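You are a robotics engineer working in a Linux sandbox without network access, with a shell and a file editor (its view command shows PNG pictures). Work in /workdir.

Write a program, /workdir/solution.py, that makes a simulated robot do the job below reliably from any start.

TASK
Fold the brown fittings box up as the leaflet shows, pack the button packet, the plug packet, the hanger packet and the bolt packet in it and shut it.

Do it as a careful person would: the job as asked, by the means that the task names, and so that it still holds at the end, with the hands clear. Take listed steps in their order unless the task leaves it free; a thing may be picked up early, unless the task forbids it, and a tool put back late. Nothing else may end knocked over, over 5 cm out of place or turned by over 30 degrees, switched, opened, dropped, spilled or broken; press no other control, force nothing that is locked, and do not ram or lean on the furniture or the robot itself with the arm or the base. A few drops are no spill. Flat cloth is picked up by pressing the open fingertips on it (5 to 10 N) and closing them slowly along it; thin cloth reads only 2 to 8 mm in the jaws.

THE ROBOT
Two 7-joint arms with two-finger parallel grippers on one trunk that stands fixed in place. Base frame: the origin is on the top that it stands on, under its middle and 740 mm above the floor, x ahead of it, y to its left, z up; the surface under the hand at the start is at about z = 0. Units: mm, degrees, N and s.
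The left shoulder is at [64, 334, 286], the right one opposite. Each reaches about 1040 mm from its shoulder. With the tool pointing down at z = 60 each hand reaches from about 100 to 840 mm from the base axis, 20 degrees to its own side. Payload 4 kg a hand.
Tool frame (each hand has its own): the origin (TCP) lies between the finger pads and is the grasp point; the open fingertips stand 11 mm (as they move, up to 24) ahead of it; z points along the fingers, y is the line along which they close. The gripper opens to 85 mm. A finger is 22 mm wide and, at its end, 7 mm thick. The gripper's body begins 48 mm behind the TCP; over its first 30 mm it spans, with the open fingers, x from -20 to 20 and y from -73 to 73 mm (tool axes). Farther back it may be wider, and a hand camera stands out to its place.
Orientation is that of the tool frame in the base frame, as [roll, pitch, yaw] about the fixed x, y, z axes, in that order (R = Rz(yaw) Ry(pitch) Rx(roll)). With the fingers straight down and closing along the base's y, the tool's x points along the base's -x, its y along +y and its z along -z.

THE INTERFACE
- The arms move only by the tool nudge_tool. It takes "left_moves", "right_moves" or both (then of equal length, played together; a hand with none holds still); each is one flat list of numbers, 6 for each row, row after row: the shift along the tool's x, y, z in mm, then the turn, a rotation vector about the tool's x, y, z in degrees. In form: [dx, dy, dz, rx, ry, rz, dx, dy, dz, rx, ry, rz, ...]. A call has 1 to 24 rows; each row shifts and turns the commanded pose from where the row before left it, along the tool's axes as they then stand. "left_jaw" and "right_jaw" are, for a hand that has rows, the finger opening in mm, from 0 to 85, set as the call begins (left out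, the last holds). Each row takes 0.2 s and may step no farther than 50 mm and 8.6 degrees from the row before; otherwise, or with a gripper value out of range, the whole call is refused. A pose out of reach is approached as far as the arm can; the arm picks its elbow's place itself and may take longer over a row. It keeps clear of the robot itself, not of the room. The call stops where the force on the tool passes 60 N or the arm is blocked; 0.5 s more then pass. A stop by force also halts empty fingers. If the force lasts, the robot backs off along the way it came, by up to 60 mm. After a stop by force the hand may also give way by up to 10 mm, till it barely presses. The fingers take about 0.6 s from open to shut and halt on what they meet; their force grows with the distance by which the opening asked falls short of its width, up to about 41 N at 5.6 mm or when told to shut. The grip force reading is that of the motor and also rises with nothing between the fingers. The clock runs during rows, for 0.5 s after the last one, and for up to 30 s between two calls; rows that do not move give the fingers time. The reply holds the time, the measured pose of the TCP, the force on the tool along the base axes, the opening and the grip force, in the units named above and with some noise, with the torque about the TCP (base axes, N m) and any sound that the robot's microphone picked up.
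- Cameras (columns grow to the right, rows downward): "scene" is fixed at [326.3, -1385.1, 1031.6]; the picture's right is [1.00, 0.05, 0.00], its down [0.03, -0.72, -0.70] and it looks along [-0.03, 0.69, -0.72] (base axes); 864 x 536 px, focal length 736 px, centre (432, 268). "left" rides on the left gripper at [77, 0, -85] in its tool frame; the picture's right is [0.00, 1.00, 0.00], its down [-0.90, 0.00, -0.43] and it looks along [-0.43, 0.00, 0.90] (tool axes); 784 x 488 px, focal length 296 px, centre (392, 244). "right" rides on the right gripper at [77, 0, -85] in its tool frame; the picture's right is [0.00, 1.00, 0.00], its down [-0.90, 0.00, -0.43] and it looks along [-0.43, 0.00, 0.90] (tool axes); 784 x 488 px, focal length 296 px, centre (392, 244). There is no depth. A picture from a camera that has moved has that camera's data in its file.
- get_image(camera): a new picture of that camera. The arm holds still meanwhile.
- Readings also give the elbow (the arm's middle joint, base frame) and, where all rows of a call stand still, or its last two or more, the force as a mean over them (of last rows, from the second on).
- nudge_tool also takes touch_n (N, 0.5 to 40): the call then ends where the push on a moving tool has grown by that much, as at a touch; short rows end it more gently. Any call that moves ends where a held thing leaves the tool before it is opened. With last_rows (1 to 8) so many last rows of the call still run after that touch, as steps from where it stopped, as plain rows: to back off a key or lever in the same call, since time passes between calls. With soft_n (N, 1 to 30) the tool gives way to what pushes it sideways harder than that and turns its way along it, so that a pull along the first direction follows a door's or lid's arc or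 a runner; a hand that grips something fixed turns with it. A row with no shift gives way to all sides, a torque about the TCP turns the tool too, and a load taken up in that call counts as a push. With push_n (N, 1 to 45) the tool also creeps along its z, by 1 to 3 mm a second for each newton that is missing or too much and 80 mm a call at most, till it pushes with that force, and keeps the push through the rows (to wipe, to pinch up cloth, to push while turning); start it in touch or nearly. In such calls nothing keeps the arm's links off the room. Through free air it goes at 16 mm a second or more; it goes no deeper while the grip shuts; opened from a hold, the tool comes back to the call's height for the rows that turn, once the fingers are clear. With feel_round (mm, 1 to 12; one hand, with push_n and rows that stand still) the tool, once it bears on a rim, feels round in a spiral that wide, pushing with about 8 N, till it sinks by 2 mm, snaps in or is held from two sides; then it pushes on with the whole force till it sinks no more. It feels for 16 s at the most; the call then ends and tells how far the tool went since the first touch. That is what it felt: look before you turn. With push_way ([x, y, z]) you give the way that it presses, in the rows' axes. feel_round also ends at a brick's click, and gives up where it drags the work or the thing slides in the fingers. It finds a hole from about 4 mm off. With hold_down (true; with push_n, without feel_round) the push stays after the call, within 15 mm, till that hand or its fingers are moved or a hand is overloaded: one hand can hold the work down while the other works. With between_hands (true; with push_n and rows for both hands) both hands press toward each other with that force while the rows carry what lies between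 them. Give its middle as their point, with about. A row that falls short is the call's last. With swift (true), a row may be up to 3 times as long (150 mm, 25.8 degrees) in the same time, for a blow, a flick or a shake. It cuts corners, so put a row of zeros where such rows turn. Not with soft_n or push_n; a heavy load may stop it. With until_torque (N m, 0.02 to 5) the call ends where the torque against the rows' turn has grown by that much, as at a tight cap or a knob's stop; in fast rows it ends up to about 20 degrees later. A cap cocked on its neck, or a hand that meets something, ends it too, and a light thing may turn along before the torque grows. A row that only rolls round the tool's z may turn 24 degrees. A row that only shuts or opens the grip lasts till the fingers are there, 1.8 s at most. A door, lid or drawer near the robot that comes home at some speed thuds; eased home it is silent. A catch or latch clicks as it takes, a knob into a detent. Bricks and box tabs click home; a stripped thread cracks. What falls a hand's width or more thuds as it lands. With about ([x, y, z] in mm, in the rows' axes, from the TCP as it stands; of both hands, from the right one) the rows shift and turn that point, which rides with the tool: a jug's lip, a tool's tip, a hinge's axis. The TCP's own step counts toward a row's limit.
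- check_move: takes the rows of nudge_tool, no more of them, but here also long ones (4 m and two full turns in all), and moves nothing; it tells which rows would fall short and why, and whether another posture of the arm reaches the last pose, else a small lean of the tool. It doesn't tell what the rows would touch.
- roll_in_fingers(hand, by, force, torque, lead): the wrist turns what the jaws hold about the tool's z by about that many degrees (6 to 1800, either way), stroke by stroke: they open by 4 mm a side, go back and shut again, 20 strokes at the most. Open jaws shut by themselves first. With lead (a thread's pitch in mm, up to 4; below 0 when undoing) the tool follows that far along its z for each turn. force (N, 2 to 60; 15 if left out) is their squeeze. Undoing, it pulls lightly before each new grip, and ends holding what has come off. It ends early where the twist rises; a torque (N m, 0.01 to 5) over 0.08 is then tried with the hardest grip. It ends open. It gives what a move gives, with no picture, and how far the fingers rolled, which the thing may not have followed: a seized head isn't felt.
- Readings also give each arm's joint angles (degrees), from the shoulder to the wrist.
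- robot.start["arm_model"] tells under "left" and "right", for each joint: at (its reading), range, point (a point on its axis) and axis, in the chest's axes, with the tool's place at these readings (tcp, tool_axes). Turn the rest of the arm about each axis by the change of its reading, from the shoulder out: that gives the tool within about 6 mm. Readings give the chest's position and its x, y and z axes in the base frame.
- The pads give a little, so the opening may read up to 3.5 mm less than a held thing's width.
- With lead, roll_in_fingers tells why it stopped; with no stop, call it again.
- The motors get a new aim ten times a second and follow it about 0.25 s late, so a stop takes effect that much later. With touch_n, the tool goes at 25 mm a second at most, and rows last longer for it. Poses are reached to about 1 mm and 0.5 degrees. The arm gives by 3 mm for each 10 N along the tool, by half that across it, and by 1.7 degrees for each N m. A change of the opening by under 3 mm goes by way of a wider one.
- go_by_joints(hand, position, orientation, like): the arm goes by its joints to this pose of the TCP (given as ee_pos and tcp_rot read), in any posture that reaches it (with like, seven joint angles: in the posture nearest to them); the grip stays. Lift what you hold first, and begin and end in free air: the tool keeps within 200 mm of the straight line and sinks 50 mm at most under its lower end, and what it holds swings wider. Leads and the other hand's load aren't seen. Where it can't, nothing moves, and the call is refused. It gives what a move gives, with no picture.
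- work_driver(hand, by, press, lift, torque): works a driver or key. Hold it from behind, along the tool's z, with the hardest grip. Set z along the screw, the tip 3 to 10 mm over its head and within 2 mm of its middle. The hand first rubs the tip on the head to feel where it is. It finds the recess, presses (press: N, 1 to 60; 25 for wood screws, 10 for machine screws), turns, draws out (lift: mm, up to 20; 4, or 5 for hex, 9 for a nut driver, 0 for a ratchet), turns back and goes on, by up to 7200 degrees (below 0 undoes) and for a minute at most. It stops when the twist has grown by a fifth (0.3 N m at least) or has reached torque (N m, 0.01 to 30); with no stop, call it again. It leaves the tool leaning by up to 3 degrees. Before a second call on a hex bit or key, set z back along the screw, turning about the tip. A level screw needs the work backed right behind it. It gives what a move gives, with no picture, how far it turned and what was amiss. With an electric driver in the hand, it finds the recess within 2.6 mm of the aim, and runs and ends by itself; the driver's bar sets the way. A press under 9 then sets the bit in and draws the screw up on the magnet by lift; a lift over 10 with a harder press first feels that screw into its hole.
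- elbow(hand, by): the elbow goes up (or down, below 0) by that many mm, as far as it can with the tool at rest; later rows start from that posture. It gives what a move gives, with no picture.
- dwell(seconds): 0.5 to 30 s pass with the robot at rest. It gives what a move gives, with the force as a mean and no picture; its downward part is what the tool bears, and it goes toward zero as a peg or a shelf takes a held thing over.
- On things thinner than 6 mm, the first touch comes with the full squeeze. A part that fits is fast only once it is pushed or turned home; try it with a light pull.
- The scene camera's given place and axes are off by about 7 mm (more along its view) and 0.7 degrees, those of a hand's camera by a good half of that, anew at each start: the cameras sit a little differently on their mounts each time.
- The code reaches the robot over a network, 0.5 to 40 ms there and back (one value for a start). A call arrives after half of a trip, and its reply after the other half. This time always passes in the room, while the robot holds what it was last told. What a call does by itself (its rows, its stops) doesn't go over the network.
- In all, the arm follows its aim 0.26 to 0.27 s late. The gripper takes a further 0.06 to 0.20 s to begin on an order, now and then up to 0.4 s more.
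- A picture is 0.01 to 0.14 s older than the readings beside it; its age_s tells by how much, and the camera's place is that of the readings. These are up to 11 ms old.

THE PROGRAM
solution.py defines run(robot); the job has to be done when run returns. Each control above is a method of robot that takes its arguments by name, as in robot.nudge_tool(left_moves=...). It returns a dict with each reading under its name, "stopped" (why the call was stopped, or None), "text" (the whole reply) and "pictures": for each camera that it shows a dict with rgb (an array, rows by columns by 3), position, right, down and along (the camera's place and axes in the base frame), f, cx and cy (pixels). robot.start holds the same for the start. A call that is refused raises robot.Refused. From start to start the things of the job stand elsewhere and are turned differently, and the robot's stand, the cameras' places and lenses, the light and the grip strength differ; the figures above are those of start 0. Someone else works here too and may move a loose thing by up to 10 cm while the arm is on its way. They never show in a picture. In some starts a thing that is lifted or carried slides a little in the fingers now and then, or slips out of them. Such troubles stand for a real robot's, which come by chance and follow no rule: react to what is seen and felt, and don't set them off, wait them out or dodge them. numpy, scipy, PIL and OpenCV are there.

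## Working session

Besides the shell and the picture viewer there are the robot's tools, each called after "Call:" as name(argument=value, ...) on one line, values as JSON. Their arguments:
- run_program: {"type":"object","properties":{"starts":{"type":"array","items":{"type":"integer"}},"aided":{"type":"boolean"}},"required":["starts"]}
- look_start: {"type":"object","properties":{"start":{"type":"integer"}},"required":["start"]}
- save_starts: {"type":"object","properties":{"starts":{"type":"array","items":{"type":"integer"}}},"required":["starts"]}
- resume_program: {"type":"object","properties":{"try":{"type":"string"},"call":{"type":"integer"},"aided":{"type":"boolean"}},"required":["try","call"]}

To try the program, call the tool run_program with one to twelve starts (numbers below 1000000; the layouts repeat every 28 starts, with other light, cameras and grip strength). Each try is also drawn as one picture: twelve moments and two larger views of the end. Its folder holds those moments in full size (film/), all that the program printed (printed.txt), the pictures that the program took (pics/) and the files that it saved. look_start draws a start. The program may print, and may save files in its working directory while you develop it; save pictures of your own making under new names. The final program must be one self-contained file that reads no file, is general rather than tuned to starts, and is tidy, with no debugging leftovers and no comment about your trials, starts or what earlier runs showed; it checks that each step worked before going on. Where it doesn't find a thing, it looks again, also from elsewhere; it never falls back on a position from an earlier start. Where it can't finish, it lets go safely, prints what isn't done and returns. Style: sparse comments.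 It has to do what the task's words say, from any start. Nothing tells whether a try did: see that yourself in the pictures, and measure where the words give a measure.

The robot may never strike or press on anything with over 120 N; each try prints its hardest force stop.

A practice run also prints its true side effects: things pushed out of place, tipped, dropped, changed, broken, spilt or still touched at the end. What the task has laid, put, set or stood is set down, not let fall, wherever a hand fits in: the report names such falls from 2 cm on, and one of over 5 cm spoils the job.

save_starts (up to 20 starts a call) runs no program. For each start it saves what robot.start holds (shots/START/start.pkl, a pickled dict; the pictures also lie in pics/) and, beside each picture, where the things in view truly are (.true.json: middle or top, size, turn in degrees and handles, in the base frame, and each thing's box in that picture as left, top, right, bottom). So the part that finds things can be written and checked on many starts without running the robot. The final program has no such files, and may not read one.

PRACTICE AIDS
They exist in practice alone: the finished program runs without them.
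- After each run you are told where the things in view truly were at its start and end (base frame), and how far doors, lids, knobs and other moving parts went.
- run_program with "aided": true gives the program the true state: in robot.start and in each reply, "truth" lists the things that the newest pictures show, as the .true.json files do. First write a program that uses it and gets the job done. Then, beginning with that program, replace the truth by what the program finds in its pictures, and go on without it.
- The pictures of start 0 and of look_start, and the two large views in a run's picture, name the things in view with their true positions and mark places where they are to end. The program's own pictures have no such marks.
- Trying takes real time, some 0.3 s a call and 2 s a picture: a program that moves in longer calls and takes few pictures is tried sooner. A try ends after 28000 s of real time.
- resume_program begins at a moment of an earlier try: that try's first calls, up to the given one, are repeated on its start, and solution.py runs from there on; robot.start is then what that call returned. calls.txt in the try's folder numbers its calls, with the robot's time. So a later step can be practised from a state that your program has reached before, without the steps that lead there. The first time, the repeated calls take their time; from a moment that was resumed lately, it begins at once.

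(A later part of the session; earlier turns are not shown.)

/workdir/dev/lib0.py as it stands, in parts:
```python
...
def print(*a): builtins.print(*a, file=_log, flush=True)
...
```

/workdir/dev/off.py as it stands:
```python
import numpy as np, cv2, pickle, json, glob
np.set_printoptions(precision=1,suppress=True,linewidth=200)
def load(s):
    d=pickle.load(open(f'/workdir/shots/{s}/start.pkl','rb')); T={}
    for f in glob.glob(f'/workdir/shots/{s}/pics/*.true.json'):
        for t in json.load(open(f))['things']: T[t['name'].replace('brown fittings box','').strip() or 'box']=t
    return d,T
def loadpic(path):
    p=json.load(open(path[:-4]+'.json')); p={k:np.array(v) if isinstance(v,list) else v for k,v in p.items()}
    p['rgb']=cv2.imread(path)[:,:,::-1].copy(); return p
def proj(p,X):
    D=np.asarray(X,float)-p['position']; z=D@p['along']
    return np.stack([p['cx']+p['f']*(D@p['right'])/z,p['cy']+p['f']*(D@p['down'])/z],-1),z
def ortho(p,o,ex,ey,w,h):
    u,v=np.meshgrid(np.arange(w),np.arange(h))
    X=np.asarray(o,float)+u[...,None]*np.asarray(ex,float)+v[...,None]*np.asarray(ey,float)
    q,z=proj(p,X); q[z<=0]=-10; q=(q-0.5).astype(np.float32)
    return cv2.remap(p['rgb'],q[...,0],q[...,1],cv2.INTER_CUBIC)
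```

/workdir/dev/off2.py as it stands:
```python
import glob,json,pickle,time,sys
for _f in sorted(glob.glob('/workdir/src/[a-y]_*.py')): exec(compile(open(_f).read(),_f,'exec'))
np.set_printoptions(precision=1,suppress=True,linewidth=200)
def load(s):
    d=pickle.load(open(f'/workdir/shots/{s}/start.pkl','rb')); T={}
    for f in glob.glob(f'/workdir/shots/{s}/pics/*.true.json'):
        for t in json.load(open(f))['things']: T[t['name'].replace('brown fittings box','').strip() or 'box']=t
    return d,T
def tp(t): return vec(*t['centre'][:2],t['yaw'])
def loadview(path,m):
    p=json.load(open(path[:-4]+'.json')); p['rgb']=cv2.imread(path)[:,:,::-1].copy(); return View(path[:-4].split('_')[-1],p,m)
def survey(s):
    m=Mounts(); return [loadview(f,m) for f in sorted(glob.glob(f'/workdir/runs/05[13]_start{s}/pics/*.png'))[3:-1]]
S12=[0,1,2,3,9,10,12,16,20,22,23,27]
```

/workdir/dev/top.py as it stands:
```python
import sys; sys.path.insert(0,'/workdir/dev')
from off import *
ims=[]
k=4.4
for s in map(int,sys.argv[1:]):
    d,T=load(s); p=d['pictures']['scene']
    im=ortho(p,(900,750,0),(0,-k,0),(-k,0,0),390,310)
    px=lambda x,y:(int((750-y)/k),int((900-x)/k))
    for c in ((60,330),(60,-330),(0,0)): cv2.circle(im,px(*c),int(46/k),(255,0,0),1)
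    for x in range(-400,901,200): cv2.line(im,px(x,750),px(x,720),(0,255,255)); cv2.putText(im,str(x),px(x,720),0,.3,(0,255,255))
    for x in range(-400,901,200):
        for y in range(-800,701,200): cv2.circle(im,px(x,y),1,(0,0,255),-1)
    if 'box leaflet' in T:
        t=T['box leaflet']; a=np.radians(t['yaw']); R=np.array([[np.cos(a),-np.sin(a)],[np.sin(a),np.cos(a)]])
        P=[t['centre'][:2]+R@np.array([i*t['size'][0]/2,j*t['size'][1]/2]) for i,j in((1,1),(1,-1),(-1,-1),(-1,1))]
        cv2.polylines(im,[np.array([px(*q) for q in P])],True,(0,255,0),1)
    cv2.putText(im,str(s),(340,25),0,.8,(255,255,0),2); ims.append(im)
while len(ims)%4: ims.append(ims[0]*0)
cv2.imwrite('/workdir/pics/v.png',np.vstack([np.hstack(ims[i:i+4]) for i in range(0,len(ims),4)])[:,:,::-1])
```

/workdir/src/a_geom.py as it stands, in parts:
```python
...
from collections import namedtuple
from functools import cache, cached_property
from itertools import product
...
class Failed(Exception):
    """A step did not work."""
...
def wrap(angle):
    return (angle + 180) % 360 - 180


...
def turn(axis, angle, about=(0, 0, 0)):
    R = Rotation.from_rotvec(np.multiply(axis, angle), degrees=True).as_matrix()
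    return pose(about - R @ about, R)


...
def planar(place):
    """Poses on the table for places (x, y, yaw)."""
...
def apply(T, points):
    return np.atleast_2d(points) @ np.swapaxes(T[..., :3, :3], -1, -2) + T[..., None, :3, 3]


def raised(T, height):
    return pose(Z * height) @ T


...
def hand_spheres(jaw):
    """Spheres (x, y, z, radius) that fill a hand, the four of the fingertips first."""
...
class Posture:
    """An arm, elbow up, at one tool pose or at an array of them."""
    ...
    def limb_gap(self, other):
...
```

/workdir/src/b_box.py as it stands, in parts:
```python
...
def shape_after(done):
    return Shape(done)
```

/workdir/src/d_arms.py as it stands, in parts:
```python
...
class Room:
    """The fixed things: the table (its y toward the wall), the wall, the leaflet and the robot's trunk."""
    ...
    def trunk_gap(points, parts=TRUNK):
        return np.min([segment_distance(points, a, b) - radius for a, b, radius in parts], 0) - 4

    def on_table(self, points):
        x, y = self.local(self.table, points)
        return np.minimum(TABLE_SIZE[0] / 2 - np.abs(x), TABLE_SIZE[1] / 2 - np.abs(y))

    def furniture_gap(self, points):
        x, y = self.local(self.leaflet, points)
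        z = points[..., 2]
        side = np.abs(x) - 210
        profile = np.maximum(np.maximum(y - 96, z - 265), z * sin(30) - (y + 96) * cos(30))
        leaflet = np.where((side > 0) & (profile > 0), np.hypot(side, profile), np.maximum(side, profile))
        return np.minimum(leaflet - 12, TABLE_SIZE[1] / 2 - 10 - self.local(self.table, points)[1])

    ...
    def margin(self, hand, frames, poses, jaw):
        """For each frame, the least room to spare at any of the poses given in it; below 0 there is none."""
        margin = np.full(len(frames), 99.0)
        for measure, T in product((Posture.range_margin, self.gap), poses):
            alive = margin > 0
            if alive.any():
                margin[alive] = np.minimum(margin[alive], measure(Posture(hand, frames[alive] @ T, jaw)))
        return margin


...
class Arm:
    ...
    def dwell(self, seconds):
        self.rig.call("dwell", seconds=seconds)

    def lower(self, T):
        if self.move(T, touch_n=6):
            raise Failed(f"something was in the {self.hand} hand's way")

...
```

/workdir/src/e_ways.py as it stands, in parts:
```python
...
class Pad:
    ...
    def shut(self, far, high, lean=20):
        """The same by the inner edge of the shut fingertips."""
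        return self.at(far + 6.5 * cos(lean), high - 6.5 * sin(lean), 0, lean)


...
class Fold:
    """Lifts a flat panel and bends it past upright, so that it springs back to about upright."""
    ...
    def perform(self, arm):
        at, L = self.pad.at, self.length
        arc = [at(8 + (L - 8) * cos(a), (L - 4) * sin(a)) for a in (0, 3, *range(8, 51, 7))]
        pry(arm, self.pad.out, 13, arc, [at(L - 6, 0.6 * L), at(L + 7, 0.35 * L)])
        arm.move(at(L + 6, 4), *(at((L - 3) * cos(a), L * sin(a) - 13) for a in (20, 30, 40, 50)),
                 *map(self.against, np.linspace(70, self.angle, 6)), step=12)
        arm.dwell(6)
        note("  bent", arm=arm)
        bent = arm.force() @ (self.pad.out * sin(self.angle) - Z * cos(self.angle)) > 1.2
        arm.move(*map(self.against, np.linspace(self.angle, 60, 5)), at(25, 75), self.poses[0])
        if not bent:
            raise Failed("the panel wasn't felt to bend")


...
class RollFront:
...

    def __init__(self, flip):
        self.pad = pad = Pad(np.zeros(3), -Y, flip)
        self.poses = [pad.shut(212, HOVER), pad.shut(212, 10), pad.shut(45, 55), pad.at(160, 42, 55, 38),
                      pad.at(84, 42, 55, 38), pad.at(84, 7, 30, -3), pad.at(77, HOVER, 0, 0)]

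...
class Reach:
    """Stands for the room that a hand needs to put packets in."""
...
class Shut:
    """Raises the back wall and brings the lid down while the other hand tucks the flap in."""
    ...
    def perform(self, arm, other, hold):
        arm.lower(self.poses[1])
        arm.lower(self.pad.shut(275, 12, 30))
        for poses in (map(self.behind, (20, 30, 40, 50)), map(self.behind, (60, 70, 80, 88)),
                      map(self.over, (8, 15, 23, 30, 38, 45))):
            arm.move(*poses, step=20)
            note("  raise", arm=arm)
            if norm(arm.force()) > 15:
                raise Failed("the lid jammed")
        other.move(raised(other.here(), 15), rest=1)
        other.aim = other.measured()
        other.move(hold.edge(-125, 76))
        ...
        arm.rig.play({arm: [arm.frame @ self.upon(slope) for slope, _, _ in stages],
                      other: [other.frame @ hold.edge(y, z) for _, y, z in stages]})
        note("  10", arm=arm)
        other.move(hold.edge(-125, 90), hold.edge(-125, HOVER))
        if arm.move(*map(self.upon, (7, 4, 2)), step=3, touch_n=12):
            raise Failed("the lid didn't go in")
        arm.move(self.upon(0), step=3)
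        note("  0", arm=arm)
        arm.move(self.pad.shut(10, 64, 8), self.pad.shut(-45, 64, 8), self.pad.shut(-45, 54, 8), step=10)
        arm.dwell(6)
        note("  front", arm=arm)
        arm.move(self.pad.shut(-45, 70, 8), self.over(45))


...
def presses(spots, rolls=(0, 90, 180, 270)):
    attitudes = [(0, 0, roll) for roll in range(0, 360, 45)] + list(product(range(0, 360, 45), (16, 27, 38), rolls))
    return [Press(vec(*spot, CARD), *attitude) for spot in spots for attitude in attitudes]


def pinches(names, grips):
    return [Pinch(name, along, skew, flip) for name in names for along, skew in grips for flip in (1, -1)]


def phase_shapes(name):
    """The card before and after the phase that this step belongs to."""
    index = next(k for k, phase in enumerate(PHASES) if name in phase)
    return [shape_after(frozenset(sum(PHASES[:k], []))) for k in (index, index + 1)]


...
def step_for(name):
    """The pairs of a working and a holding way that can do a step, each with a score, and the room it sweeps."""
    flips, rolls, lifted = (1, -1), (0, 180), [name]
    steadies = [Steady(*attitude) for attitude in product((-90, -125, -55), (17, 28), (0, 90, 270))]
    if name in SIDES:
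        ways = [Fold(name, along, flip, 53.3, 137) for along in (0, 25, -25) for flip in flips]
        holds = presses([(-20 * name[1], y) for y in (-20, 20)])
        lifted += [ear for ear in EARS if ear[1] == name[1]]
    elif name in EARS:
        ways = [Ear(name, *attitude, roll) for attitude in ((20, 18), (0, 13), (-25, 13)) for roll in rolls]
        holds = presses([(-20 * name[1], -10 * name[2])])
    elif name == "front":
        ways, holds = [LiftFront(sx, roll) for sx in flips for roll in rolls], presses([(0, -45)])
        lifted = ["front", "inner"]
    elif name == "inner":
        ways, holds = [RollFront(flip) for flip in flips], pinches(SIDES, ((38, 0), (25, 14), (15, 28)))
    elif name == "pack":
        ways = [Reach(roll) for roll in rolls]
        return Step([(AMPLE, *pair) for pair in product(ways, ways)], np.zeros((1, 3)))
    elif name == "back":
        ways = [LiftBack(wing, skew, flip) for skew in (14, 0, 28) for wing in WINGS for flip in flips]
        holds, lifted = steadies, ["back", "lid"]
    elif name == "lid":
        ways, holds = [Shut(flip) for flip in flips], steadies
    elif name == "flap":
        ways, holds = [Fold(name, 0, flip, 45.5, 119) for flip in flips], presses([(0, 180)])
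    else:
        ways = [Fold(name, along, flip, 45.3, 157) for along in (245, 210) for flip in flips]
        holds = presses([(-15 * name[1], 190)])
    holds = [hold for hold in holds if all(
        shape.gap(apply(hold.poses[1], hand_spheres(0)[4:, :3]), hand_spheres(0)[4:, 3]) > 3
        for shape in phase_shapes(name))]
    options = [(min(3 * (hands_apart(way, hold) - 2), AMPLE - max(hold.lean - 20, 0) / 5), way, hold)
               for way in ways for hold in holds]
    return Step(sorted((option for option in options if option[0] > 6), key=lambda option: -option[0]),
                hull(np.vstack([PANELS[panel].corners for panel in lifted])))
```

```bash
cd /workdir && cat > src/f_plan.py <<'E'
# ---------------------------------------------------------------- planning where to do each step

LEAST = 5
Move = namedtuple("Move", "cost hand grasp target")
DRAGS = presses([(0, 0), (0, -120), (0, 210)], rolls=(0, 180))
CARRY_GRIPS = ((0, 0), (15, 28), (-15, -28))


def next_steps(done):
    return next(filter(None, ([name for name in phase if name not in done] for phase in PHASES)), [])


def crowding(margin):
    """The cost of working with little room to spare, where moving the box costs 1."""
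    return 0.6 * (np.maximum(AMPLE - margin, 0) / AMPLE) ** 2


def best_options(room, name, boxes, least):
    """For each pose of the box, the best margin for a step and the hand, way and hold that give it."""
    step = step_for(name)
    swept = apply(boxes, step.swept)
    limit = np.minimum(room.on_table(swept) - 5, room.trunk_gap(swept)).min(1)
    best, choice = np.full(len(boxes), least - 1.0), np.full(len(boxes), -1)
    choices, known = [], {}

    def margin(hand, way, index):
        values = known.setdefault((hand, way), np.full(len(boxes), np.nan, np.float32))
        new = index[np.isnan(values[index])]
        values[new] = room.margin(hand, boxes[new], way.poses, way.jaw)
        return values[index]

    for (score, way, hold), hand in product(step.options, HANDS):
        index = np.flatnonzero(np.minimum(limit, score) > best + 1)
        value = np.minimum(limit[index], score)
        tests = [lambda: margin(hand, way, index), lambda: margin(OTHER[hand], hold, index)]
        tests += [lambda T=T: Posture(hand, boxes[index] @ T).limb_gap(Posture(OTHER[hand], boxes[index] @ hold.poses[1]))
                  for T in (way.poses[1], *way.poses[-2:])]
        for test in tests:
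            if len(index):
                value = np.minimum(value, test())
                index, value = (part[value > best[index] + 1] for part in (index, value))
        best[index], choice[index] = value, len(choices)
        choices.append((hand, way, hold))
    return best, [choices[k] if k >= 0 else None for k in choice]


class Planner:
    """Finds the fewest moves of the box that give every step room, on a grid of places."""
    CELL = vec(20, 20, 10)

    def __init__(self, room, place):
        self.room = room
        self.corner = place - self.CELL * np.round((place - (-300, -900, 0)) / self.CELL)
        places = np.moveaxis(np.mgrid[:56, :91, :36], 0, -1) * self.CELL + self.corner
        reach = np.max([norm((places - shoulder)[..., :2], axis=-1) for shoulder in SHOULDER.values()], 0)
        self.used = (room.on_table(places) > 70) & (reach < 1000)
        self.places = places[self.used]
        self.used[self.used] = self.box_margin(shape_after(frozenset(sum(PHASES[:5], []))), False) > 0
        self.places = places[self.used]
        self.boxes = planar(self.places)

    def spread(self, values, outside):
        grid = np.full(self.used.shape, outside, values.dtype)
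        grid[self.used] = values
        return grid

    def cells_from(self, place):
        off = self.places - place
        return norm(np.column_stack([off[:, :2], wrap(off[:, 2])]) / self.CELL, axis=1)

    @cache
    def box_margin(self, shape, with_trunk=True):
        boxes, margin = planar(self.places), np.full(len(self.places), 99.0)
        for point in shape.shadow:
            spots = apply(boxes, point)[:, 0]
            margin = np.min([margin, self.room.furniture_gap(spots), self.room.on_table(spots) + OVERHANG], 0)
        for point in shape.standing if with_trunk else ():
            margin = np.minimum(margin, self.room.trunk_gap(apply(boxes, point + Z * RIM)[:, 0]))
        return margin

    def free(self, done):
        """The box's margin at each place, whichever steps of the present phase are done."""
        shapes = phase_shapes(next_steps(done)[0])
        return np.min([self.box_margin(shape) for shape in (shapes if done else shapes[:1])], 0)

    @cache
    def step_cost(self, name):
        index = np.flatnonzero(np.min([self.box_margin(shape) for shape in phase_shapes(name)], 0) > LEAST)
        margin, cost = best_options(self.room, name, self.boxes[index], LEAST)[0], np.full(len(self.boxes), np.inf)
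        cost[index] = np.where(margin > LEAST, crowding(margin), np.inf)
        return cost

    @staticmethod
    @cache
    def wall_grasps(name):
        return list(product(HANDS, pinches([name], CARRY_GRIPS)))

    def grasps(self, done):
        """The hands and pinches that can move the box. Before a wall stands it is dragged, which is (None, None)."""
        walls = [side for side in SIDES if side in done] + ["front"] * ("inner" in done)
        return sum(map(self.wall_grasps, walls), []) or [(None, None)]

    @cache
    def grasp_margin(self, hand, grasp):
        if grasp:
            return self.room.margin(hand, self.boxes, grasp.poses, grasp.jaw)
        best = np.where(self.free(frozenset()) > LEAST, 0.0, AMPLE)
        for press, hand in product(DRAGS, HANDS):
            index = np.flatnonzero(best < AMPLE)
            best[index] = np.maximum(best[index], self.room.margin(hand, self.boxes[index], press.poses, 0))
        return best

    @cache
    def regions(self, shapes, hand, grasp):
        """Labels that are the same for places which one grasp can move the box between; 0 where it can't."""
        margin = np.min([self.grasp_margin(hand, grasp)] + [self.box_margin(shape) for shape in shapes], 0)
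        grid = self.spread(margin > LEAST, False)
        links = ndimage.generate_binary_structure(3, 1)
        links[1, 1, ::2] = grasp is not None
        labels, count = ndimage.label(np.dstack([grid, grid[..., 0]]), links)
        seam = np.zeros((count + 1,) * 2, bool)
        seam[labels[..., 0], labels[..., -1]] = True
        return connected_components(seam, directed=False)[1][labels[..., :-1][self.used]]

    @staticmethod
    def shapes(done):
        return tuple(phase_shapes(next_steps(done)[0])[:2 if done else 1])

    @cache
    def cost_to_finish(self, done):
        if not next_steps(done):
            return np.zeros(len(self.places))
        cost = np.min([self.step_cost(name) + self.cost_to_finish(done | {name}) for name in next_steps(done)], 0)
        for hand, grasp in self.grasps(done) * 3:
            labels = self.regions(self.shapes(done), hand, grasp)
            least = np.full(labels.max() + 1, np.inf)
            np.minimum.at(least, labels, cost)
            cost = np.minimum(cost, np.where(labels > 0, 1 + least[labels], np.inf))
        return cost

    def entry(self, done, place, hand, grasp):
        """The label of the grasp's region at or beside a place."""
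        labels, distance = self.regions(self.shapes(done), hand, grasp), self.cells_from(place)
        nearest = np.where(labels > 0, distance, np.inf).argmin()
        return labels[nearest] if distance[nearest] < (1.8 if grasp else 4) else 0

    def best_move(self, done, place):
        best, distance = Move(np.inf, None, None, None), self.cells_from(place)
        for hand, grasp in self.grasps(done):
            margin = self.room.margin(hand, planar([place]), grasp.poses, grasp.jaw)[0] if grasp else AMPLE
            label = self.entry(done, place, hand, grasp) if margin > 0 else 0
            if label:
                cost = np.where(self.regions(self.shapes(done), hand, grasp) == label, self.cost_to_finish(done), np.inf)
                cost += 1 + 0.002 * distance + 0.2 * (crowding(margin) + crowding(self.grasp_margin(hand, grasp)))
                cost += 0.001 * grasp.lean if grasp else 0
                if cost.min() < best.cost:
                    best = Move(cost.min(), hand, grasp, self.places[cost.argmin()])
        return best

    def plan(self, done, place, move_first):
        """The steps and moves that finish the job, each with what is done before it and where the box then is."""
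        actions = []
        while next_steps(done):
            cell = self.cells_from(place).argmin()
            costs = {name: self.step_cost(name)[cell] + self.cost_to_finish(done | {name})[cell]
                     for name in next_steps(done)}
            name, move = min(costs, key=costs.get), self.best_move(done, place)
            stay = np.inf if move_first and not actions else costs[name]
            if min(stay, move.cost) == np.inf or len(actions) > 50:
                raise Failed("there is no room for the remaining steps")
            actions.append((done, place, name if stay <= move.cost else move))
            done, place = (done | {name}, place) if stay <= move.cost else (done, move.target)
        return actions

    def path(self, done, place, move):
        """Places from here to the move's target, to be joined by straight lines."""
        margin = np.min([self.grasp_margin(move.hand, move.grasp), self.free(done)], 0)
        margin = self.spread(np.float32(np.clip(margin, -20, AMPLE)), -20)
        toll = np.where(margin > LEAST, 1 + 10 * crowding(margin), 300).astype(np.float32)
        steps = [sign * step for step in np.eye(3, dtype=int)[:3 if move.grasp else 2] for sign in (1, -1)]
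        cell, goal = (np.round((end - self.corner) / self.CELL).astype(int) for end in (place, move.target))
        goal[2] = goal[2] if move.grasp else cell[2]
        far = np.full(margin.shape, np.inf, np.float32)
        far[tuple(goal % far.shape)] = 0
        for _ in range(140):
            far = np.minimum(far, toll + np.min([np.roll(far, step, (0, 1, 2)) for step in steps], 0))
        trail = [(place - self.corner) / self.CELL, cell]
        while far[tuple(trail[-1] % far.shape)] > 0:
            trail.append(min((trail[-1] + step for step in steps), key=lambda to: far[tuple(to % far.shape)]))

        def margins(cells):
            return ndimage.map_coordinates(margin, np.transpose(cells), order=1, mode="grid-wrap")

        kept, along = [0], margins(trail)
        while kept[-1] < len(trail) - 1:
            i = kept[-1]
            kept.append(next((j for j in range(len(trail) - 1, i + 1, -1) if (
                margins(np.linspace(trail[i], trail[j], j - i + 1)) > np.minimum(along[i:j + 1], 16) - 2).all()), i + 1))
        return [self.corner + self.CELL * trail[k] for k in kept]


E
sed -i 's/^LEAST = 5$/LEAST, OVERHANG = 5, 35/' src/f_plan.py
cat > dev/plan.py <<'E'
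exec(open('/workdir/dev/off2.py').read())
import resource
def short(n): return n if isinstance(n,str) else n[0][0]+''.join('+' if k>0 else '-' for k in n[1:])
for s in map(int,sys.argv[1:]):
    d,T=load(s); t=time.time(); room=Room(*pickle.load(open(f'/workdir/dev/room{s}.pkl','rb'))); t1=time.time()
    P=Planner(room,tp(T['box'])); t2=time.time()
    n=[(short(k),int(np.isfinite(P.step_cost(k)).sum())) for k in sum(PHASES,[])]; t3=time.time()
    P.cost_to_finish(frozenset()); t4=time.time()
    print(s,'places',len(P.places),' '.join(f'{a}:{b}' for a,b in n))
    try:
        out=[]
        for done,place,a in P.plan(frozenset(),tp(T['box']),False):
            if isinstance(a,Move): out.append(f"[{(a.hand or 'drag')[0]}{len(P.path(done,place,a))-1}>{a.target[0]:.0f},{a.target[1]:.0f},{wrap(a.target[2]):.0f}]")
            else:
                m,c=best_options(room,a,planar([place]),0); out.append(f"{short(a)}{c[0][0][0] if c[0] else 'X'}{m[0]:.0f}")
        print('  ',tp(T['box']),' '.join(out))
    except Failed as e: print('  FAIL',e)
    print('   times',np.diff([t,t1,t2,t3,t4,time.time()]),'MB',resource.getrusage(0).ru_maxrss//1000,flush=True)
E
(python3 dev/plan.py 27 & python3 dev/plan.py 0; wait)
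```

```text
0 places 12354 s+:172 s-:179 e+-:119 e--:308 e++:335 e-+:176 front:383 inner:138 w+:268 w-:200 flap:444 pack:0 back:617 lid:71
  FAIL there is no room for the remaining steps
   times [0.3 0.2 5.6 3.1 0. ] MB 141
27 places 20067 s+:2522 s-:2331 e+-:2023 e--:2248 e++:2669 e-+:2081 front:3267 inner:1262 w+:2924 w-:2436 flap:3162 pack:0 back:4158 lid:1588
  FAIL there is no room for the remaining steps
   times [ 0.4  0.2 12.8  3.8  0. ] MB 168
```

```bash
cd /workdir && python3 - <<'E'
p='/workdir/src/f_plan.py'; s=open(p).read()
s=s.replace("for T in (way.poses[1], *way.poses[-2:])]","for T in (way.poses[1], *way.poses[-2:]) if name != \"pack\"]")
open(p,'w').write(s)
E
export OMP_NUM_THREADS=1; (python3 dev/plan.py 27 2 3 10 22 9 >/tmp/o1 2>&1 & python3 dev/plan.py 0 1 12 16 20 23 >/tmp/o2 2>&1; wait); cat /tmp/o1 /tmp/o2
```

```text
27 places 20067 s+:2522 s-:2331 e+-:2023 e--:2248 e++:2669 e-+:2081 front:3267 inner:1262 w+:2924 w-:2436 flap:3162 pack:1991 back:4158 lid:1588
   [ 234.  205. -170.] [d1>274,105,-170] s+r21 s-l21 e+-r22 e--l22 e-+l22 [r1>334,145,-180] e++l22 frontl22 innerl20 w+l21 w-l13 flapr5 packl9 backr22 lidr22
   times [ 0.3  0.2 11.3  3.1  0.7] MB 168
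2 places 18251 s+:328 s-:303 e+-:355 e--:275 e++:393 e-+:468 front:647 inner:76 w+:585 w-:691 flap:758 pack:351 back:1308 lid:335
   [ 236. -152.  152.] [d1>216,-152,152] s+l21 [l2>196,-72,-178] s-r21 e--r22 e++l15 e-+r22 [l1>256,-212,-178] e+-l22 frontl22 innerl15 flapr21 [l1>276,88,162] w+l21 w-r21 [r1>256,-32,-178] packl18 backr20 lidr13
   times [0.3 0.2 7.  3.  1. ] MB 212
3 places 17224 s+:256 s-:266 e+-:233 e--:221 e++:279 e-+:363 front:635 inner:61 w+:553 w-:660 flap:798 pack:333 back:1257 lid:277
   [ 154. -134. -175.] [d1>214,-74,-175] s+l18 s-r7 e--r22 e++l6 e-+l7 [l2>234,-254,175] e+-l18 frontl22 innerl11 w-r21 flapr21 [l2>294,66,165] w+l21 packl17 [l1>234,-74,-175] backr22 lidr21
   times [0.3 0.2 6.5 2.8 0.9] MB 257
10 places 16750 s+:244 s-:270 e+-:294 e--:249 e++:310 e-+:413 front:633 inner:62 w+:594 w-:681 flap:787 pack:361 back:1247 lid:295
   [ 221. -134. -158.] [d1>221,-134,-168] s+l18 [l2>201,-74,-178] s-r21 e--r22 e++l14 e-+r22 [l3>241,-254,172] e+-l22 frontl21 innerl16 w-r21 flapr21 [l2>281,46,152] w+l18 packr20 [l1>241,366,-178] backr22 lidr22
   times [0.3 0.2 7.1 2.8 1. ] MB 298
22 places 13667 s+:59 s-:13 e+-:71 e--:20 e++:47 e-+:50 front:217 inner:1 w+:127 w-:145 flap:256 pack:165 back:499 lid:123
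  FAIL there is no room for the remaining steps
   times [0.3 0.2 4.3 2.5 0. ] MB 337
9 places 13676 s+:382 s-:167 e+-:312 e--:286 e++:424 e-+:89 front:548 inner:28 w+:395 w-:394 flap:366 pack:332 back:715 lid:120
  FAIL there is no room for the remaining steps
   times [0.3 0.2 5.9 2.7 0. ] MB 381
0 places 12354 s+:172 s-:179 e+-:119 e--:308 e++:335 e-+:176 front:383 inner:138 w+:268 w-:200 flap:444 pack:6 back:617 lid:71
  FAIL there is no room for the remaining steps
   times [0.3 0.2 5.1 3.  0. ] MB 141
1 places 9073 s+:133 s-:126 e+-:140 e--:353 e++:389 e-+:162 front:240 inner:88 w+:339 w-:309 flap:287 pack:3 back:498 lid:37
  FAIL there is no room for the remaining steps
   times [0.3 0.2 3.6 1.6 0. ] MB 172
12 places 10958 s+:92 s-:94 e+-:69 e--:205 e++:220 e-+:104 front:251 inner:107 w+:177 w-:111 flap:271 pack:3 back:439 lid:46
  FAIL there is no room for the remaining steps
   times [0.3 0.1 3.2 2.4 0. ] MB 209
16 places 10495 s+:155 s-:161 e+-:103 e--:298 e++:335 e-+:154 front:261 inner:109 w+:248 w-:138 flap:265 pack:2 back:488 lid:51
  FAIL there is no room for the remaining steps
   times [0.3 0.2 3.8 2.2 0. ] MB 242
20 places 15696 s+:445 s-:350 e+-:544 e--:571 e++:766 e-+:392 front:677 inner:158 w+:921 w-:809 flap:1026 pack:257 back:526 lid:147
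  FAIL there is no room for the remaining steps
   times [0.3 0.2 5.8 3.2 0. ] MB 294
23 places 14639 s+:354 s-:216 e+-:363 e--:292 e++:412 e-+:318 front:604 inner:57 w+:591 w-:579 flap:566 pack:82 back:1216 lid:257
   [ 88. 160.  -9.] [d2>268,520,-9] s+l18 [l2>248,480,-39] s-l19 e+-r22 e++l12 e-+l21 [l3>228,240,1] e--r20 frontr22 innerr10 w+l21 flapl21 [r2>228,340,-19] w-l18 [r4>208,0,1] packl21 [r4>268,400,-9] backl22 lidl22
   times [0.3 0.2 6.7 2.7 1.1] MB 338
```

```bash
cd /workdir && cat > dev/feas.py <<'E'
exec(open('/workdir/dev/off2.py').read())
import os
exec(os.environ.get('PRE',''))
def short(n): return n if isinstance(n,str) else n[0][0]+''.join('+' if k>0 else '-' for k in n[1:])
def spans(v):
    v=np.unique(np.round(wrap(v))); 
    if not len(v): return '-'
    g=np.split(v,np.flatnonzero(np.diff(v)>11)+1); return ','.join(f'{a[0]:.0f}..{a[-1]:.0f}' for a in g)
for s in map(int,sys.argv[1:]):
    d,T=load(s); room=Room(*pickle.load(open(f'/workdir/dev/room{s}.pkl','rb'))); P=Planner(room,tp(T['box']))
    print(s,tp(T['box']),'table',room.table,'leaf',room.leaflet)
    print('   ',' | '.join(f"{short(k)} {np.isfinite(P.step_cost(k)).sum()}: {spans(P.places[np.isfinite(P.step_cost(k)),2])}" for k in SIDES+['inner','pack','lid']))
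    print('    finite by phase',[int(np.isfinite(P.cost_to_finish(frozenset(sum(PHASES[:k],[])))).sum()) for k in range(8)],flush=True)
E
export OMP_NUM_THREADS=1; (python3 dev/feas.py 0 1 20 22 9 2 >/tmp/o1 2>&1 & PRE='OVERHANG=150' python3 dev/feas.py 0 1 20 22 9 2 >/tmp/o2 2>&1; wait); cat /tmp/o1 /tmp/o2; python3 dev/top.py 0 20 22 9
```

```text
0 [ 217. -437.   53.] table [ 343. -227.  -45.] leaf [ 494.6 -169.9  -45. ]
    s+ 172: -167..-117,13..73,153..163 | s- 179: -167..-107,-27..-27,13..13,33..73,133..143 | inner 138: -147..-137,23..73 | pack 6: -137..-137,-37..-37,53..63,153..153 | lid 71: -167..-127
    finite by phase [0, 0, 0, 0, 0, 0, 2140, 2165]
1 [ 261. -428.   51.] table [ 343. -227.  -45.] leaf [355.5 -86.8 -41. ]
    s+ 133: -159..-79,31..61,161..161 | s- 126: -159..-99,41..81 | inner 88: -149..-139,31..71 | pack 3: -139..-129 | lid 37: -179..-119,-99..-99
    finite by phase [0, 0, 0, 0, 0, 0, 4205, 4273]
20 [ 138. -178.   31.] table [196. -80. -45.] leaf [355.6 -18.9 -56. ]
    s+ 445: -179..-19,1..81,131..131,171..171 | s- 350: -179..-79,-59..-19,11..11,31..151,171..171 | inner 158: -149..-139,-89..-19,31..71 | pack 257: -179..-129,-89..41 | lid 147: -179..-119,-89..-79,91..111,141..171
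    finite by phase [2855, 685, 831, 848, 710, 1053, 4218, 4329]
22 [  59. -159. -177.] table [ -35. -255.   90.] leaf [-191. -311.   87.]
    s+ 59: -177..-177,-147..-87,-37..-27,153..173 | s- 13: -67..-67,-17..3,23..23,143..153 | inner 1: 73..73 | pack 165: -177..-167,-97..33,63..73,153..173 | lid 123: -177..-177,-127..-97,63..83,103..103,123..173
    finite by phase [0, 0, 0, 0, 1553, 2296, 2517, 2614]
9 [ 48. 144.  -3.] table [231. 249. -90.] leaf [399. 237. -85.]
    s+ 382: -143..-143,-103..-103,17..117,157..157 | s- 167: -143..-63,-23..-23,27..37,77..127 | inner 28: -103..-93,27..77,107..107 | pack 332: -173..-123,7..177 | lid 120: -173..-143,-93..-73,-53..-13,7..47,77..107,177..177
    finite by phase [0, 0, 40, 40, 854, 1342, 3600, 3695]
2 [ 236. -152.  152.] table [  14. -199.   90.] leaf [-206.  -95.   90.]
    s+ 328: -178..-58,-38..62,142..172 | s- 303: -178..-148,-28..42,72..172 | inner 76: -178..-178,12..32,152..172 | pack 351: -178..-148,-28..72,102..172 | lid 335: -178..-98,-78..-58,-8..12,52..92,122..172
    finite by phase [7245, 3421, 3750, 3770, 4546, 5587, 5568, 5715]
0 [ 217. -437.   53.] table [ 343. -227.  -45.] leaf [ 494.6 -169.9  -45. ]
    s+ 249: -167..-117,-7..93,133..133,153..163 | s- 337: -177..-107,-27..-17,13..13,33..73,133..143,163..173 | inner 143: -177..-177,-147..-137,23..73,173..173 | pack 29: -167..-137,-37..-7,53..63,153..153 | lid 73: -167..-127,-97..-87
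    finite by phase [0, 0, 0, 0, 0, 0, 3374, 3401]
1 [ 261. -428.   51.] table [ 343. -227.  -45.] leaf [355.5 -86.8 -41. ]
    s+ 172: -159..-79,1..91,161..161 | s- 233: -179..-99,-19..-19,41..101,161..171 | inner 88: -149..-139,31..71 | pack 21: -169..-129,-29..-9,51..51 | lid 37: -179..-119,-99..-99
    finite by phase [0, 0, 0, 0, 0, 0, 5505, 5604]
20 [ 138. -178.   31.] table [196. -80. -45.] leaf [355.6 -18.9 -56. ]
    s+ 1194: -179..171 | s- 1273: -179..-79,-59..171 | inner 276: -179..-179,-149..-139,-89..11,31..71,91..101,171..171 | pack 969: -179..-129,-89..171 | lid 175: -179..-119,-89..-79,91..111,141..171
    finite by phase [13052, 2882, 3011, 3012, 2696, 2968, 8939, 9148]
22 [  59. -159. -177.] table [ -35. -255.   90.] leaf [-191. -311.   87.]
    s+ 369: -177..-27,-7..3,123..173 | s- 257: -67..-67,-47..63,143..153 | inner 4: -117..-117,-27..-17,73..73 | pack 331: -177..-137,-97..33,53..73,123..173 | lid 131: -177..-177,-127..-97,53..83,103..103,123..173
    finite by phase [8467, 3314, 3590, 3602, 4545, 5215, 5191, 5328]
9 [ 48. 144.  -3.] table [231. 249. -90.] leaf [399. 237. -85.]
    s+ 731: -173..-173,-153..-143,-103..-103,-3..177 | s- 352: -173..-53,-33..-23,27..37,77..177 | inner 40: -173..-173,-143..-143,-103..-93,27..107,177..177 | pack 534: -173..-123,7..177 | lid 131: -173..-143,-93..-73,-53..-13,7..47,77..107,177..177
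    finite by phase [8765, 1137, 1355, 1368, 1564, 2081, 5499, 5573]
2 [ 236. -152.  152.] table [  14. -199.   90.] leaf [-206.  -95.   90.]
    s+ 1073: -178..62,112..172 | s- 1105: -178..-98,-48..172 | inner 135: -178..-168,-118..-118,-98..-88,-38..32,152..172 | pack 730: -178..72,102..172 | lid 365: -178..-98,-78..-58,-8..12,52..92,122..172
    finite by phase [18139, 9118, 9453, 9497, 8975, 9735, 9712, 9810]
```

View /workdir/pics/v.png

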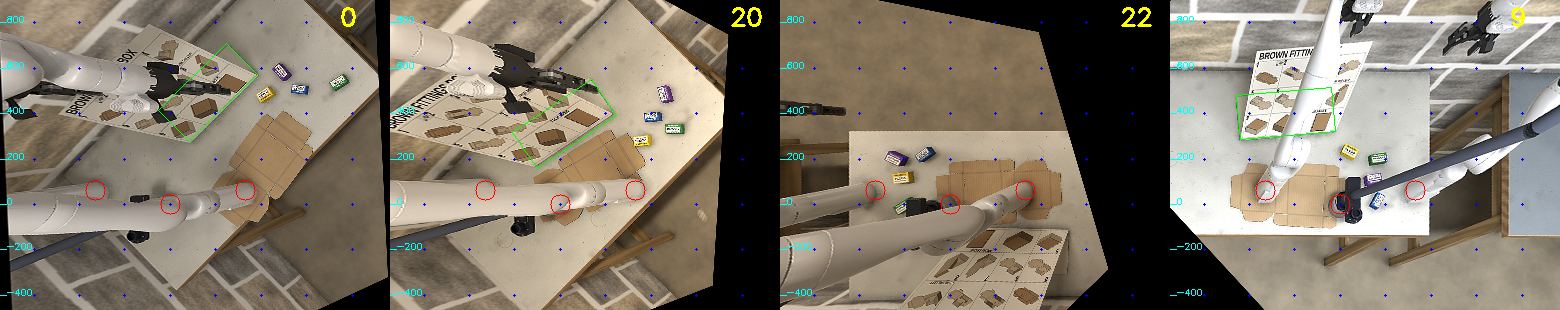

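```bash
cd /workdir && cat > dev/ed.py <<'E'
def ed(name,*pairs):
    import glob
    p=glob.glob(f'/workdir/src/{name}_*.py')[0]; s=open(p).read()
    for a,b in zip(pairs[::2],pairs[1::2]):
        if isinstance(a,tuple):
            i=s.index(a[0]); j=s.index(a[1],i+1) if a[1] else len(s); s=s[:i]+b+s[j:]
        else:
            assert s.count(a)==1,(s.count(a),a); s=s.replace(a,b)
    open(p,'w').write(s)
E
python3 - <<'E'
exec(open('/workdir/dev/ed.py').read())
ed('d','''        margin = np.full(len(frames), 99.0)
        for measure''','''        margin = np.full(len(frames), 99.0)
        for tip in apply(np.array(poses), hand_spheres(jaw)[:2, :3]).reshape(-1, 3):
            if tip[2] < 20:
                margin = np.minimum(margin, self.on_table(apply(frames, tip)[:, 0]) - 12)
        for measure''')
ed('e',('    def __init__(self, flip):\n        self.pad = Pad(np.zeros(3), Y','        for poses in (map(self.behind'),'''    def __init__(self, lean, skew, flip):
        self.pad, self.lean, self.skew = Pad(np.zeros(3), Y, flip), lean, skew
        self.poses = [self.at(335, 140, 30), self.at(335, 12, 30), self.behind(45), self.behind(88), self.over(45),
                      self.upon(20), self.at(-20, 54, lean)]

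    def at(self, y, z, lean):
        return raised(turn(Y, self.skew, Z * z) @ self.pad.shut(y, z, lean), 11 * abs(sin(self.skew)))

    def behind(self, angle):
        return self.at(END_Y + 1.5 + 185 * cos(angle), 1.5 + 185 * sin(angle), 30)

    def over(self, angle):
        return self.at(END_Y + 1.5 - 120 * sin(angle), RIM + 120 * cos(angle), max(30 - angle / 2, self.lean))

    def upon(self, slope, y=10):
        heel = 13 * max(sin(self.lean - slope), 0)
        return self.at(y, 54 + (1.5 + heel + (END_Y - y) * sin(slope)) / cos(slope), self.lean)

    def perform(self, arm, other, hold):
        arm.lower(self.poses[1])
        arm.lower(self.at(277, 12, 30))
''',
('        arm.move(self.pad.shut(10, 64','        arm.dwell(6)'),'''        front = raised(self.upon(0, -20), -1.5)
        arm.move(raised(self.upon(0), 9), raised(front, 10), front, step=10)
''',
'arm.move(self.pad.shut(-45, 70, 8), self.over(45))','arm.move(raised(front, 15), self.over(45))',
('    flips, rolls, lifted =','    steadies'),'    flips, rolls, lifted = (1, -1), (0, 180), ["base"]\n',
'''        holds = presses([(-20 * name[1], y) for y in (-20, 20)])
        lifted += [ear for ear in EARS if ear[1] == name[1]]''','''        holds = presses([(-20 * name[1], y) for y in (-20, 20, -48, 48)])
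        lifted = [ear for ear in EARS if ear[1] == name[1]]''',
'holds = presses([(-20 * name[1], -10 * name[2])])','holds = presses([(-20 * name[1], -15 * name[2]), (15 * name[1], -15 * name[2])])',
'''        ways = [Reach(roll) for roll in rolls]
        return Step([(AMPLE, *pair) for pair in product(ways, ways)], np.zeros((1, 3)))''','''        return Step([(AMPLE, Reach(roll), None) for roll in rolls], np.zeros((1, 3)))''',
'[Shut(flip) for flip in flips]','[Shut(lean, skew, flip) for skew in (0, 18, -18) for lean in (8, 30) for flip in flips]',
'presses([(0, 180)])','presses([(0, 180), (0, 155)])\n        lifted = [name]',
'holds = presses([(-15 * name[1], 190)])','holds, lifted = presses([(-15 * name[1], 190), (-25 * name[1], 165)]), [name]',
'Fold(name, along, flip, 45.3, 157) for along in (245, 210)','Fold(name, along, flip, 45.3, 157) for along in (245, 225)',
)
ed('f','LEAST, OVERHANG = 5, 35','LEAST = 5',
'def best_options(room, name, boxes, least):','def best_options(room, name, boxes, least, packer):',
'''    swept = apply(boxes, step.swept)
    limit = np.minimum(room.on_table(swept) - 5, room.trunk_gap(swept)).min(1)''','''    limit = room.trunk_gap(apply(boxes, step.swept)).min(1)''',
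('    for (score, way, hold), hand in product','        for test in tests'),'''    def limbs(hand, T, hold, index):
        return Posture(hand, boxes[index] @ T).limb_gap(Posture(OTHER[hand], boxes[index] @ hold.poses[1]))

    for (score, way, hold), hand in product(step.options, [packer] if name == "pack" else HANDS):
        index = np.flatnonzero(np.minimum(limit, score) > best + 1)
        value = np.minimum(limit[index], score)
        tests = [partial(margin, hand, way)]
        if hold:
            tests.append(partial(margin, OTHER[hand], hold))
            tests += [partial(limbs, hand, T, hold) for T in (way.poses[1], *way.poses[-2:])]
''','test())','test(index))',
('    def __init__(self, room, place):','        self.boxes = planar'),'''    def __init__(self, room, place, packer):
        self.room, self.packer = room, packer
        self.corner = place - self.CELL * np.round((place - (-300, -900, 0)) / self.CELL)
        places = np.moveaxis(np.mgrid[:56, :91, :36], 0, -1) * self.CELL + self.corner
        middle, balance = np.moveaxis(apply(planar(places), vec((0, 0, 0), (0, 90, 0))), -2, 0)
        self.used = (room.on_table(middle) > 70) & (room.on_table(balance) > 60) & (room.furniture_gap(middle) > 85)
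        self.places = places[self.used]
''',
('    def box_margin(self, shape, with','    def free'),'''    def box_margin(self, shape):
        return np.min([self.room.furniture_gap(apply(self.boxes, point)) for point in shape.shadow]
                      + [self.room.trunk_gap(apply(self.boxes, point + Z * RIM)) for point in shape.standing], 0)[:, 0]

''',
('    def free(self, done)','    @staticmethod\n    @cache'),'''    def free(self, shapes):
        return np.min([self.box_margin(shape) for shape in shapes], 0)

    @cache
    def step_cost(self, name):
        shapes, cost = phase_shapes(name), np.full(len(self.boxes), np.inf)
        index = np.flatnonzero(self.free(shapes) > LEAST)
        margin = best_options(self.room, name, self.boxes[index], LEAST, self.packer)[0]
        overhang = np.maximum(-self.room.on_table(apply(self.boxes[index], shapes[0].shadow)), 0).max(1)
        cost[index] = np.where(margin > LEAST, crowding(margin) + 0.002 * overhang, np.inf)
        return cost

''',
'self.free(frozenset())','self.free(self.shapes(frozenset()))',
'''        margin = np.min([self.grasp_margin(hand, grasp)] + [self.box_margin(shape) for shape in shapes], 0)
        grid = self.spread(margin > LEAST, False)''','''        grid = self.spread(np.minimum(self.grasp_margin(hand, grasp), self.free(shapes)) > LEAST, False)''',
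'np.min([self.grasp_margin(move.hand, move.grasp), self.free(done)], 0)','np.minimum(self.grasp_margin(move.hand, move.grasp), self.free(self.shapes(done)))',
)
ed('a','import cache, cached_property','import cache, cached_property, partial')
E
sed -i "s/Planner(room,tp(T\['box'\]))/Planner(room,tp(T['box']),'left' if np.mean([t['centre'][1] for n,t in T.items() if 'packet' in n])>0 else 'right')/; s/planar(\[place\]),0)/planar([place]),0,P.packer)/" dev/plan.py dev/feas.py
export OMP_NUM_THREADS=1; (python3 dev/plan.py 27 2 3 10 22 9 >/tmp/o1 2>&1 & python3 dev/plan.py 0 1 12 16 20 23 >/tmp/o2 2>&1; wait); cat /tmp/o1 /tmp/o2
```

```text
27 places 39371 s+:8079 s-:7850 e+-:7526 e--:7606 e++:8010 e-+:7491 front:7520 inner:2425 w+:4680 w-:4592 flap:4400 pack:10642 back:7917 lid:6100
   [ 234.  205. -170.] [d1>254,205,-170] s-l22 [l1>334,85,-180] s+r22 e+-r22 e--l22 e++l22 e-+r22 frontl22 innerl22 w+l22 [l1>234,-95,-160] w-r22 flapr20 packl22 backr22 lidr22
   times [ 0.4  0.1 32.5  5.6  1.3] MB 234
2 places 38824 s+:2440 s-:2490 e+-:3059 e--:2986 e++:2518 e-+:2667 front:2327 inner:439 w+:1081 w-:1316 flap:1443 pack:1824 back:3362 lid:2827
   [ 236. -152.  152.] s+l22 [l3>236,-52,12] s-l22 e+-l22 e--l22 e++l22 [r4>236,-332,162] e-+r21 frontl22 innerl20 w-r21 flapr21 [l2>296,68,172] w+l22 packl18 backr22 lidr22
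   times [ 0.3  0.1 23.2  5.9  1.2] MB 304
3 places 38260 s+:2093 s-:2261 e+-:2878 e--:2835 e++:2328 e-+:2634 front:2292 inner:399 w+:1057 w-:1241 flap:1442 pack:1777 back:3135 lid:2679
   [ 154. -134. -175.] [d1>194,126,-175] s+r14 s-l20 e--l22 e-+l22 [r3>214,106,-5] e+-l22 e++l22 frontr22 [l1>254,-74,15] innerr15 w+l22 w-r20 [l3>254,-234,175] flapr22 packl22 backr22 lidr22
   times [ 0.3  0.1 22.5  5.1  1.2] MB 388
10 places 38112 s+:2230 s-:2389 e+-:3049 e--:2983 e++:2487 e-+:2769 front:2299 inner:478 w+:1094 w-:1313 flap:1574 pack:1871 back:3317 lid:2817
   [ 221. -134. -158.] s+l22 [l2>201,-114,-8] s-l22 e+-r22 e++r22 [l3>241,-254,172] e--r22 e-+r22 frontl22 innerl16 w-r19 flapr22 [l1>281,66,172] w+l22 packl15 backr22 lidr16
   times [ 0.3  0.1 20.5  5.1  1.2] MB 469
22 places 34822 s+:766 s-:691 e+-:985 e--:910 e++:791 e-+:888 front:953 inner:51 w+:370 w-:498 flap:573 pack:779 back:1339 lid:1133
   [  59. -159. -177.] [d1>219,-99,-177] s+l21 [r6>219,-79,3] s-l19 e+-r22 e++l22 [l5>239,-259,173] e--r22 e-+r22 frontl22 innerl14 flapr22 [l3>219,61,163] w+l19 w-l16 [l2>219,-39,-177] packl22 backr22 lidr22
   times [ 0.3  0.1 14.3  5.6  1.8] MB 537
9 places 36295 s+:855 s-:607 e+-:730 e--:750 e++:731 e-+:456 front:1250 inner:57 w+:660 w-:730 flap:469 pack:822 back:1517 lid:749
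  FAIL there is no room for the remaining steps
   times [ 0.3  0.1 18.5  6.8  0. ] MB 626
0 places 33673 s+:523 s-:784 e+-:328 e--:632 e++:552 e-+:525 front:766 inner:163 w+:433 w-:528 flap:601 pack:5896 back:1484 lid:933
   [ 217. -437.   53.] [d1>357,-477,53] s+r18 s-r20 e+-r19 e--r21 e++l16 [r3>277,-357,-147] e-+r21 frontl22 innerl5 w+r18 w-r18 flapr18 [r2>417,-437,-177] packr22 backr22 lidr22
   times [ 0.4  0.1 15.1  6.2  0.9] MB 202
1 places 31775 s+:547 s-:682 e+-:336 e--:631 e++:664 e-+:446 front:430 inner:106 w+:437 w-:605 flap:487 pack:8611 back:1165 lid:587
   [ 261. -428.   51.] [d1>361,-468,51] s+r18 s-r21 e+-r21 e--r21 e++l16 [r4>281,-388,-149] e-+r22 frontl8 innerl6 [l1>241,-288,-139] w+r21 w-r21 flapr21 [r4>421,-428,-179] packr22 backr22 lidr22
   times [ 0.3  0.1 13.9  4.4  1.1] MB 270
12 places 32583 s+:335 s-:490 e+-:187 e--:423 e++:405 e-+:324 front:501 inner:124 w+:294 w-:341 flap:399 pack:5516 back:1184 lid:713
   [ 239. -396.   56.] [d1>279,-416,56] s+l13 s-r17 e+-r18 e--r22 e++l22 [r3>339,-456,-144] e-+r21 frontl22 [r1>299,-356,-144] innerl10 w+r18 w-r18 flapr18 [r2>379,-436,-174] packr11 backr22 lidr22
   times [ 0.3  0.1 12.   5.8  1.1] MB 344
16 places 32910 s+:540 s-:768 e+-:296 e--:592 e++:581 e-+:470 front:514 inner:126 w+:377 w-:471 flap:409 pack:6967 back:1255 lid:688
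   [ 247. -395.   58.] [d1>307,-415,58] s-r22 [r3>347,-455,-112] s+r21 e+-r21 e--l22 e++r21 e-+r13 frontl22 [r2>307,-355,-142] innerl8 w+r18 w-r18 flapr18 [r2>427,-435,178] packr22 backr22 lidr22
   times [ 0.3  0.1 13.7  5.7  1.1] MB 418
20 places 34828 s+:2625 s-:2695 e+-:1825 e--:2060 e++:2240 e-+:1954 front:2039 inner:273 w+:1263 w-:1931 flap:1489 pack:7241 back:2317 lid:1028
   [ 138. -178.   31.] [d2>278,-378,31] s+r21 [r2>378,-438,71] s-r21 e+-r19 e--r21 e++l22 e-+r21 [r5>258,-298,-139] frontl20 innerl12 w+r21 w-r21 flapr21 [r2>398,-418,-179] packr17 backr22 lidr22
   times [ 0.3  0.1 17.1  5.2  1.1] MB 502
23 places 35276 s+:1007 s-:646 e+-:628 e--:725 e++:759 e-+:643 front:1215 inner:82 w+:833 w-:889 flap:697 pack:812 back:2022 lid:1258
   [ 88. 160.  -9.] [d2>268,520,-9] s+l21 [l2>248,480,-39] s-l19 e+-r22 e++l21 e-+l21 [l3>228,240,1] e--r20 frontr22 innerr10 flapl22 w+l21 [r2>248,380,-9] w-l18 [r2>248,240,1] packr22 backl22 lidl22
   times [ 0.3  0.1 15.3  5.4  1.1] MB 592
```

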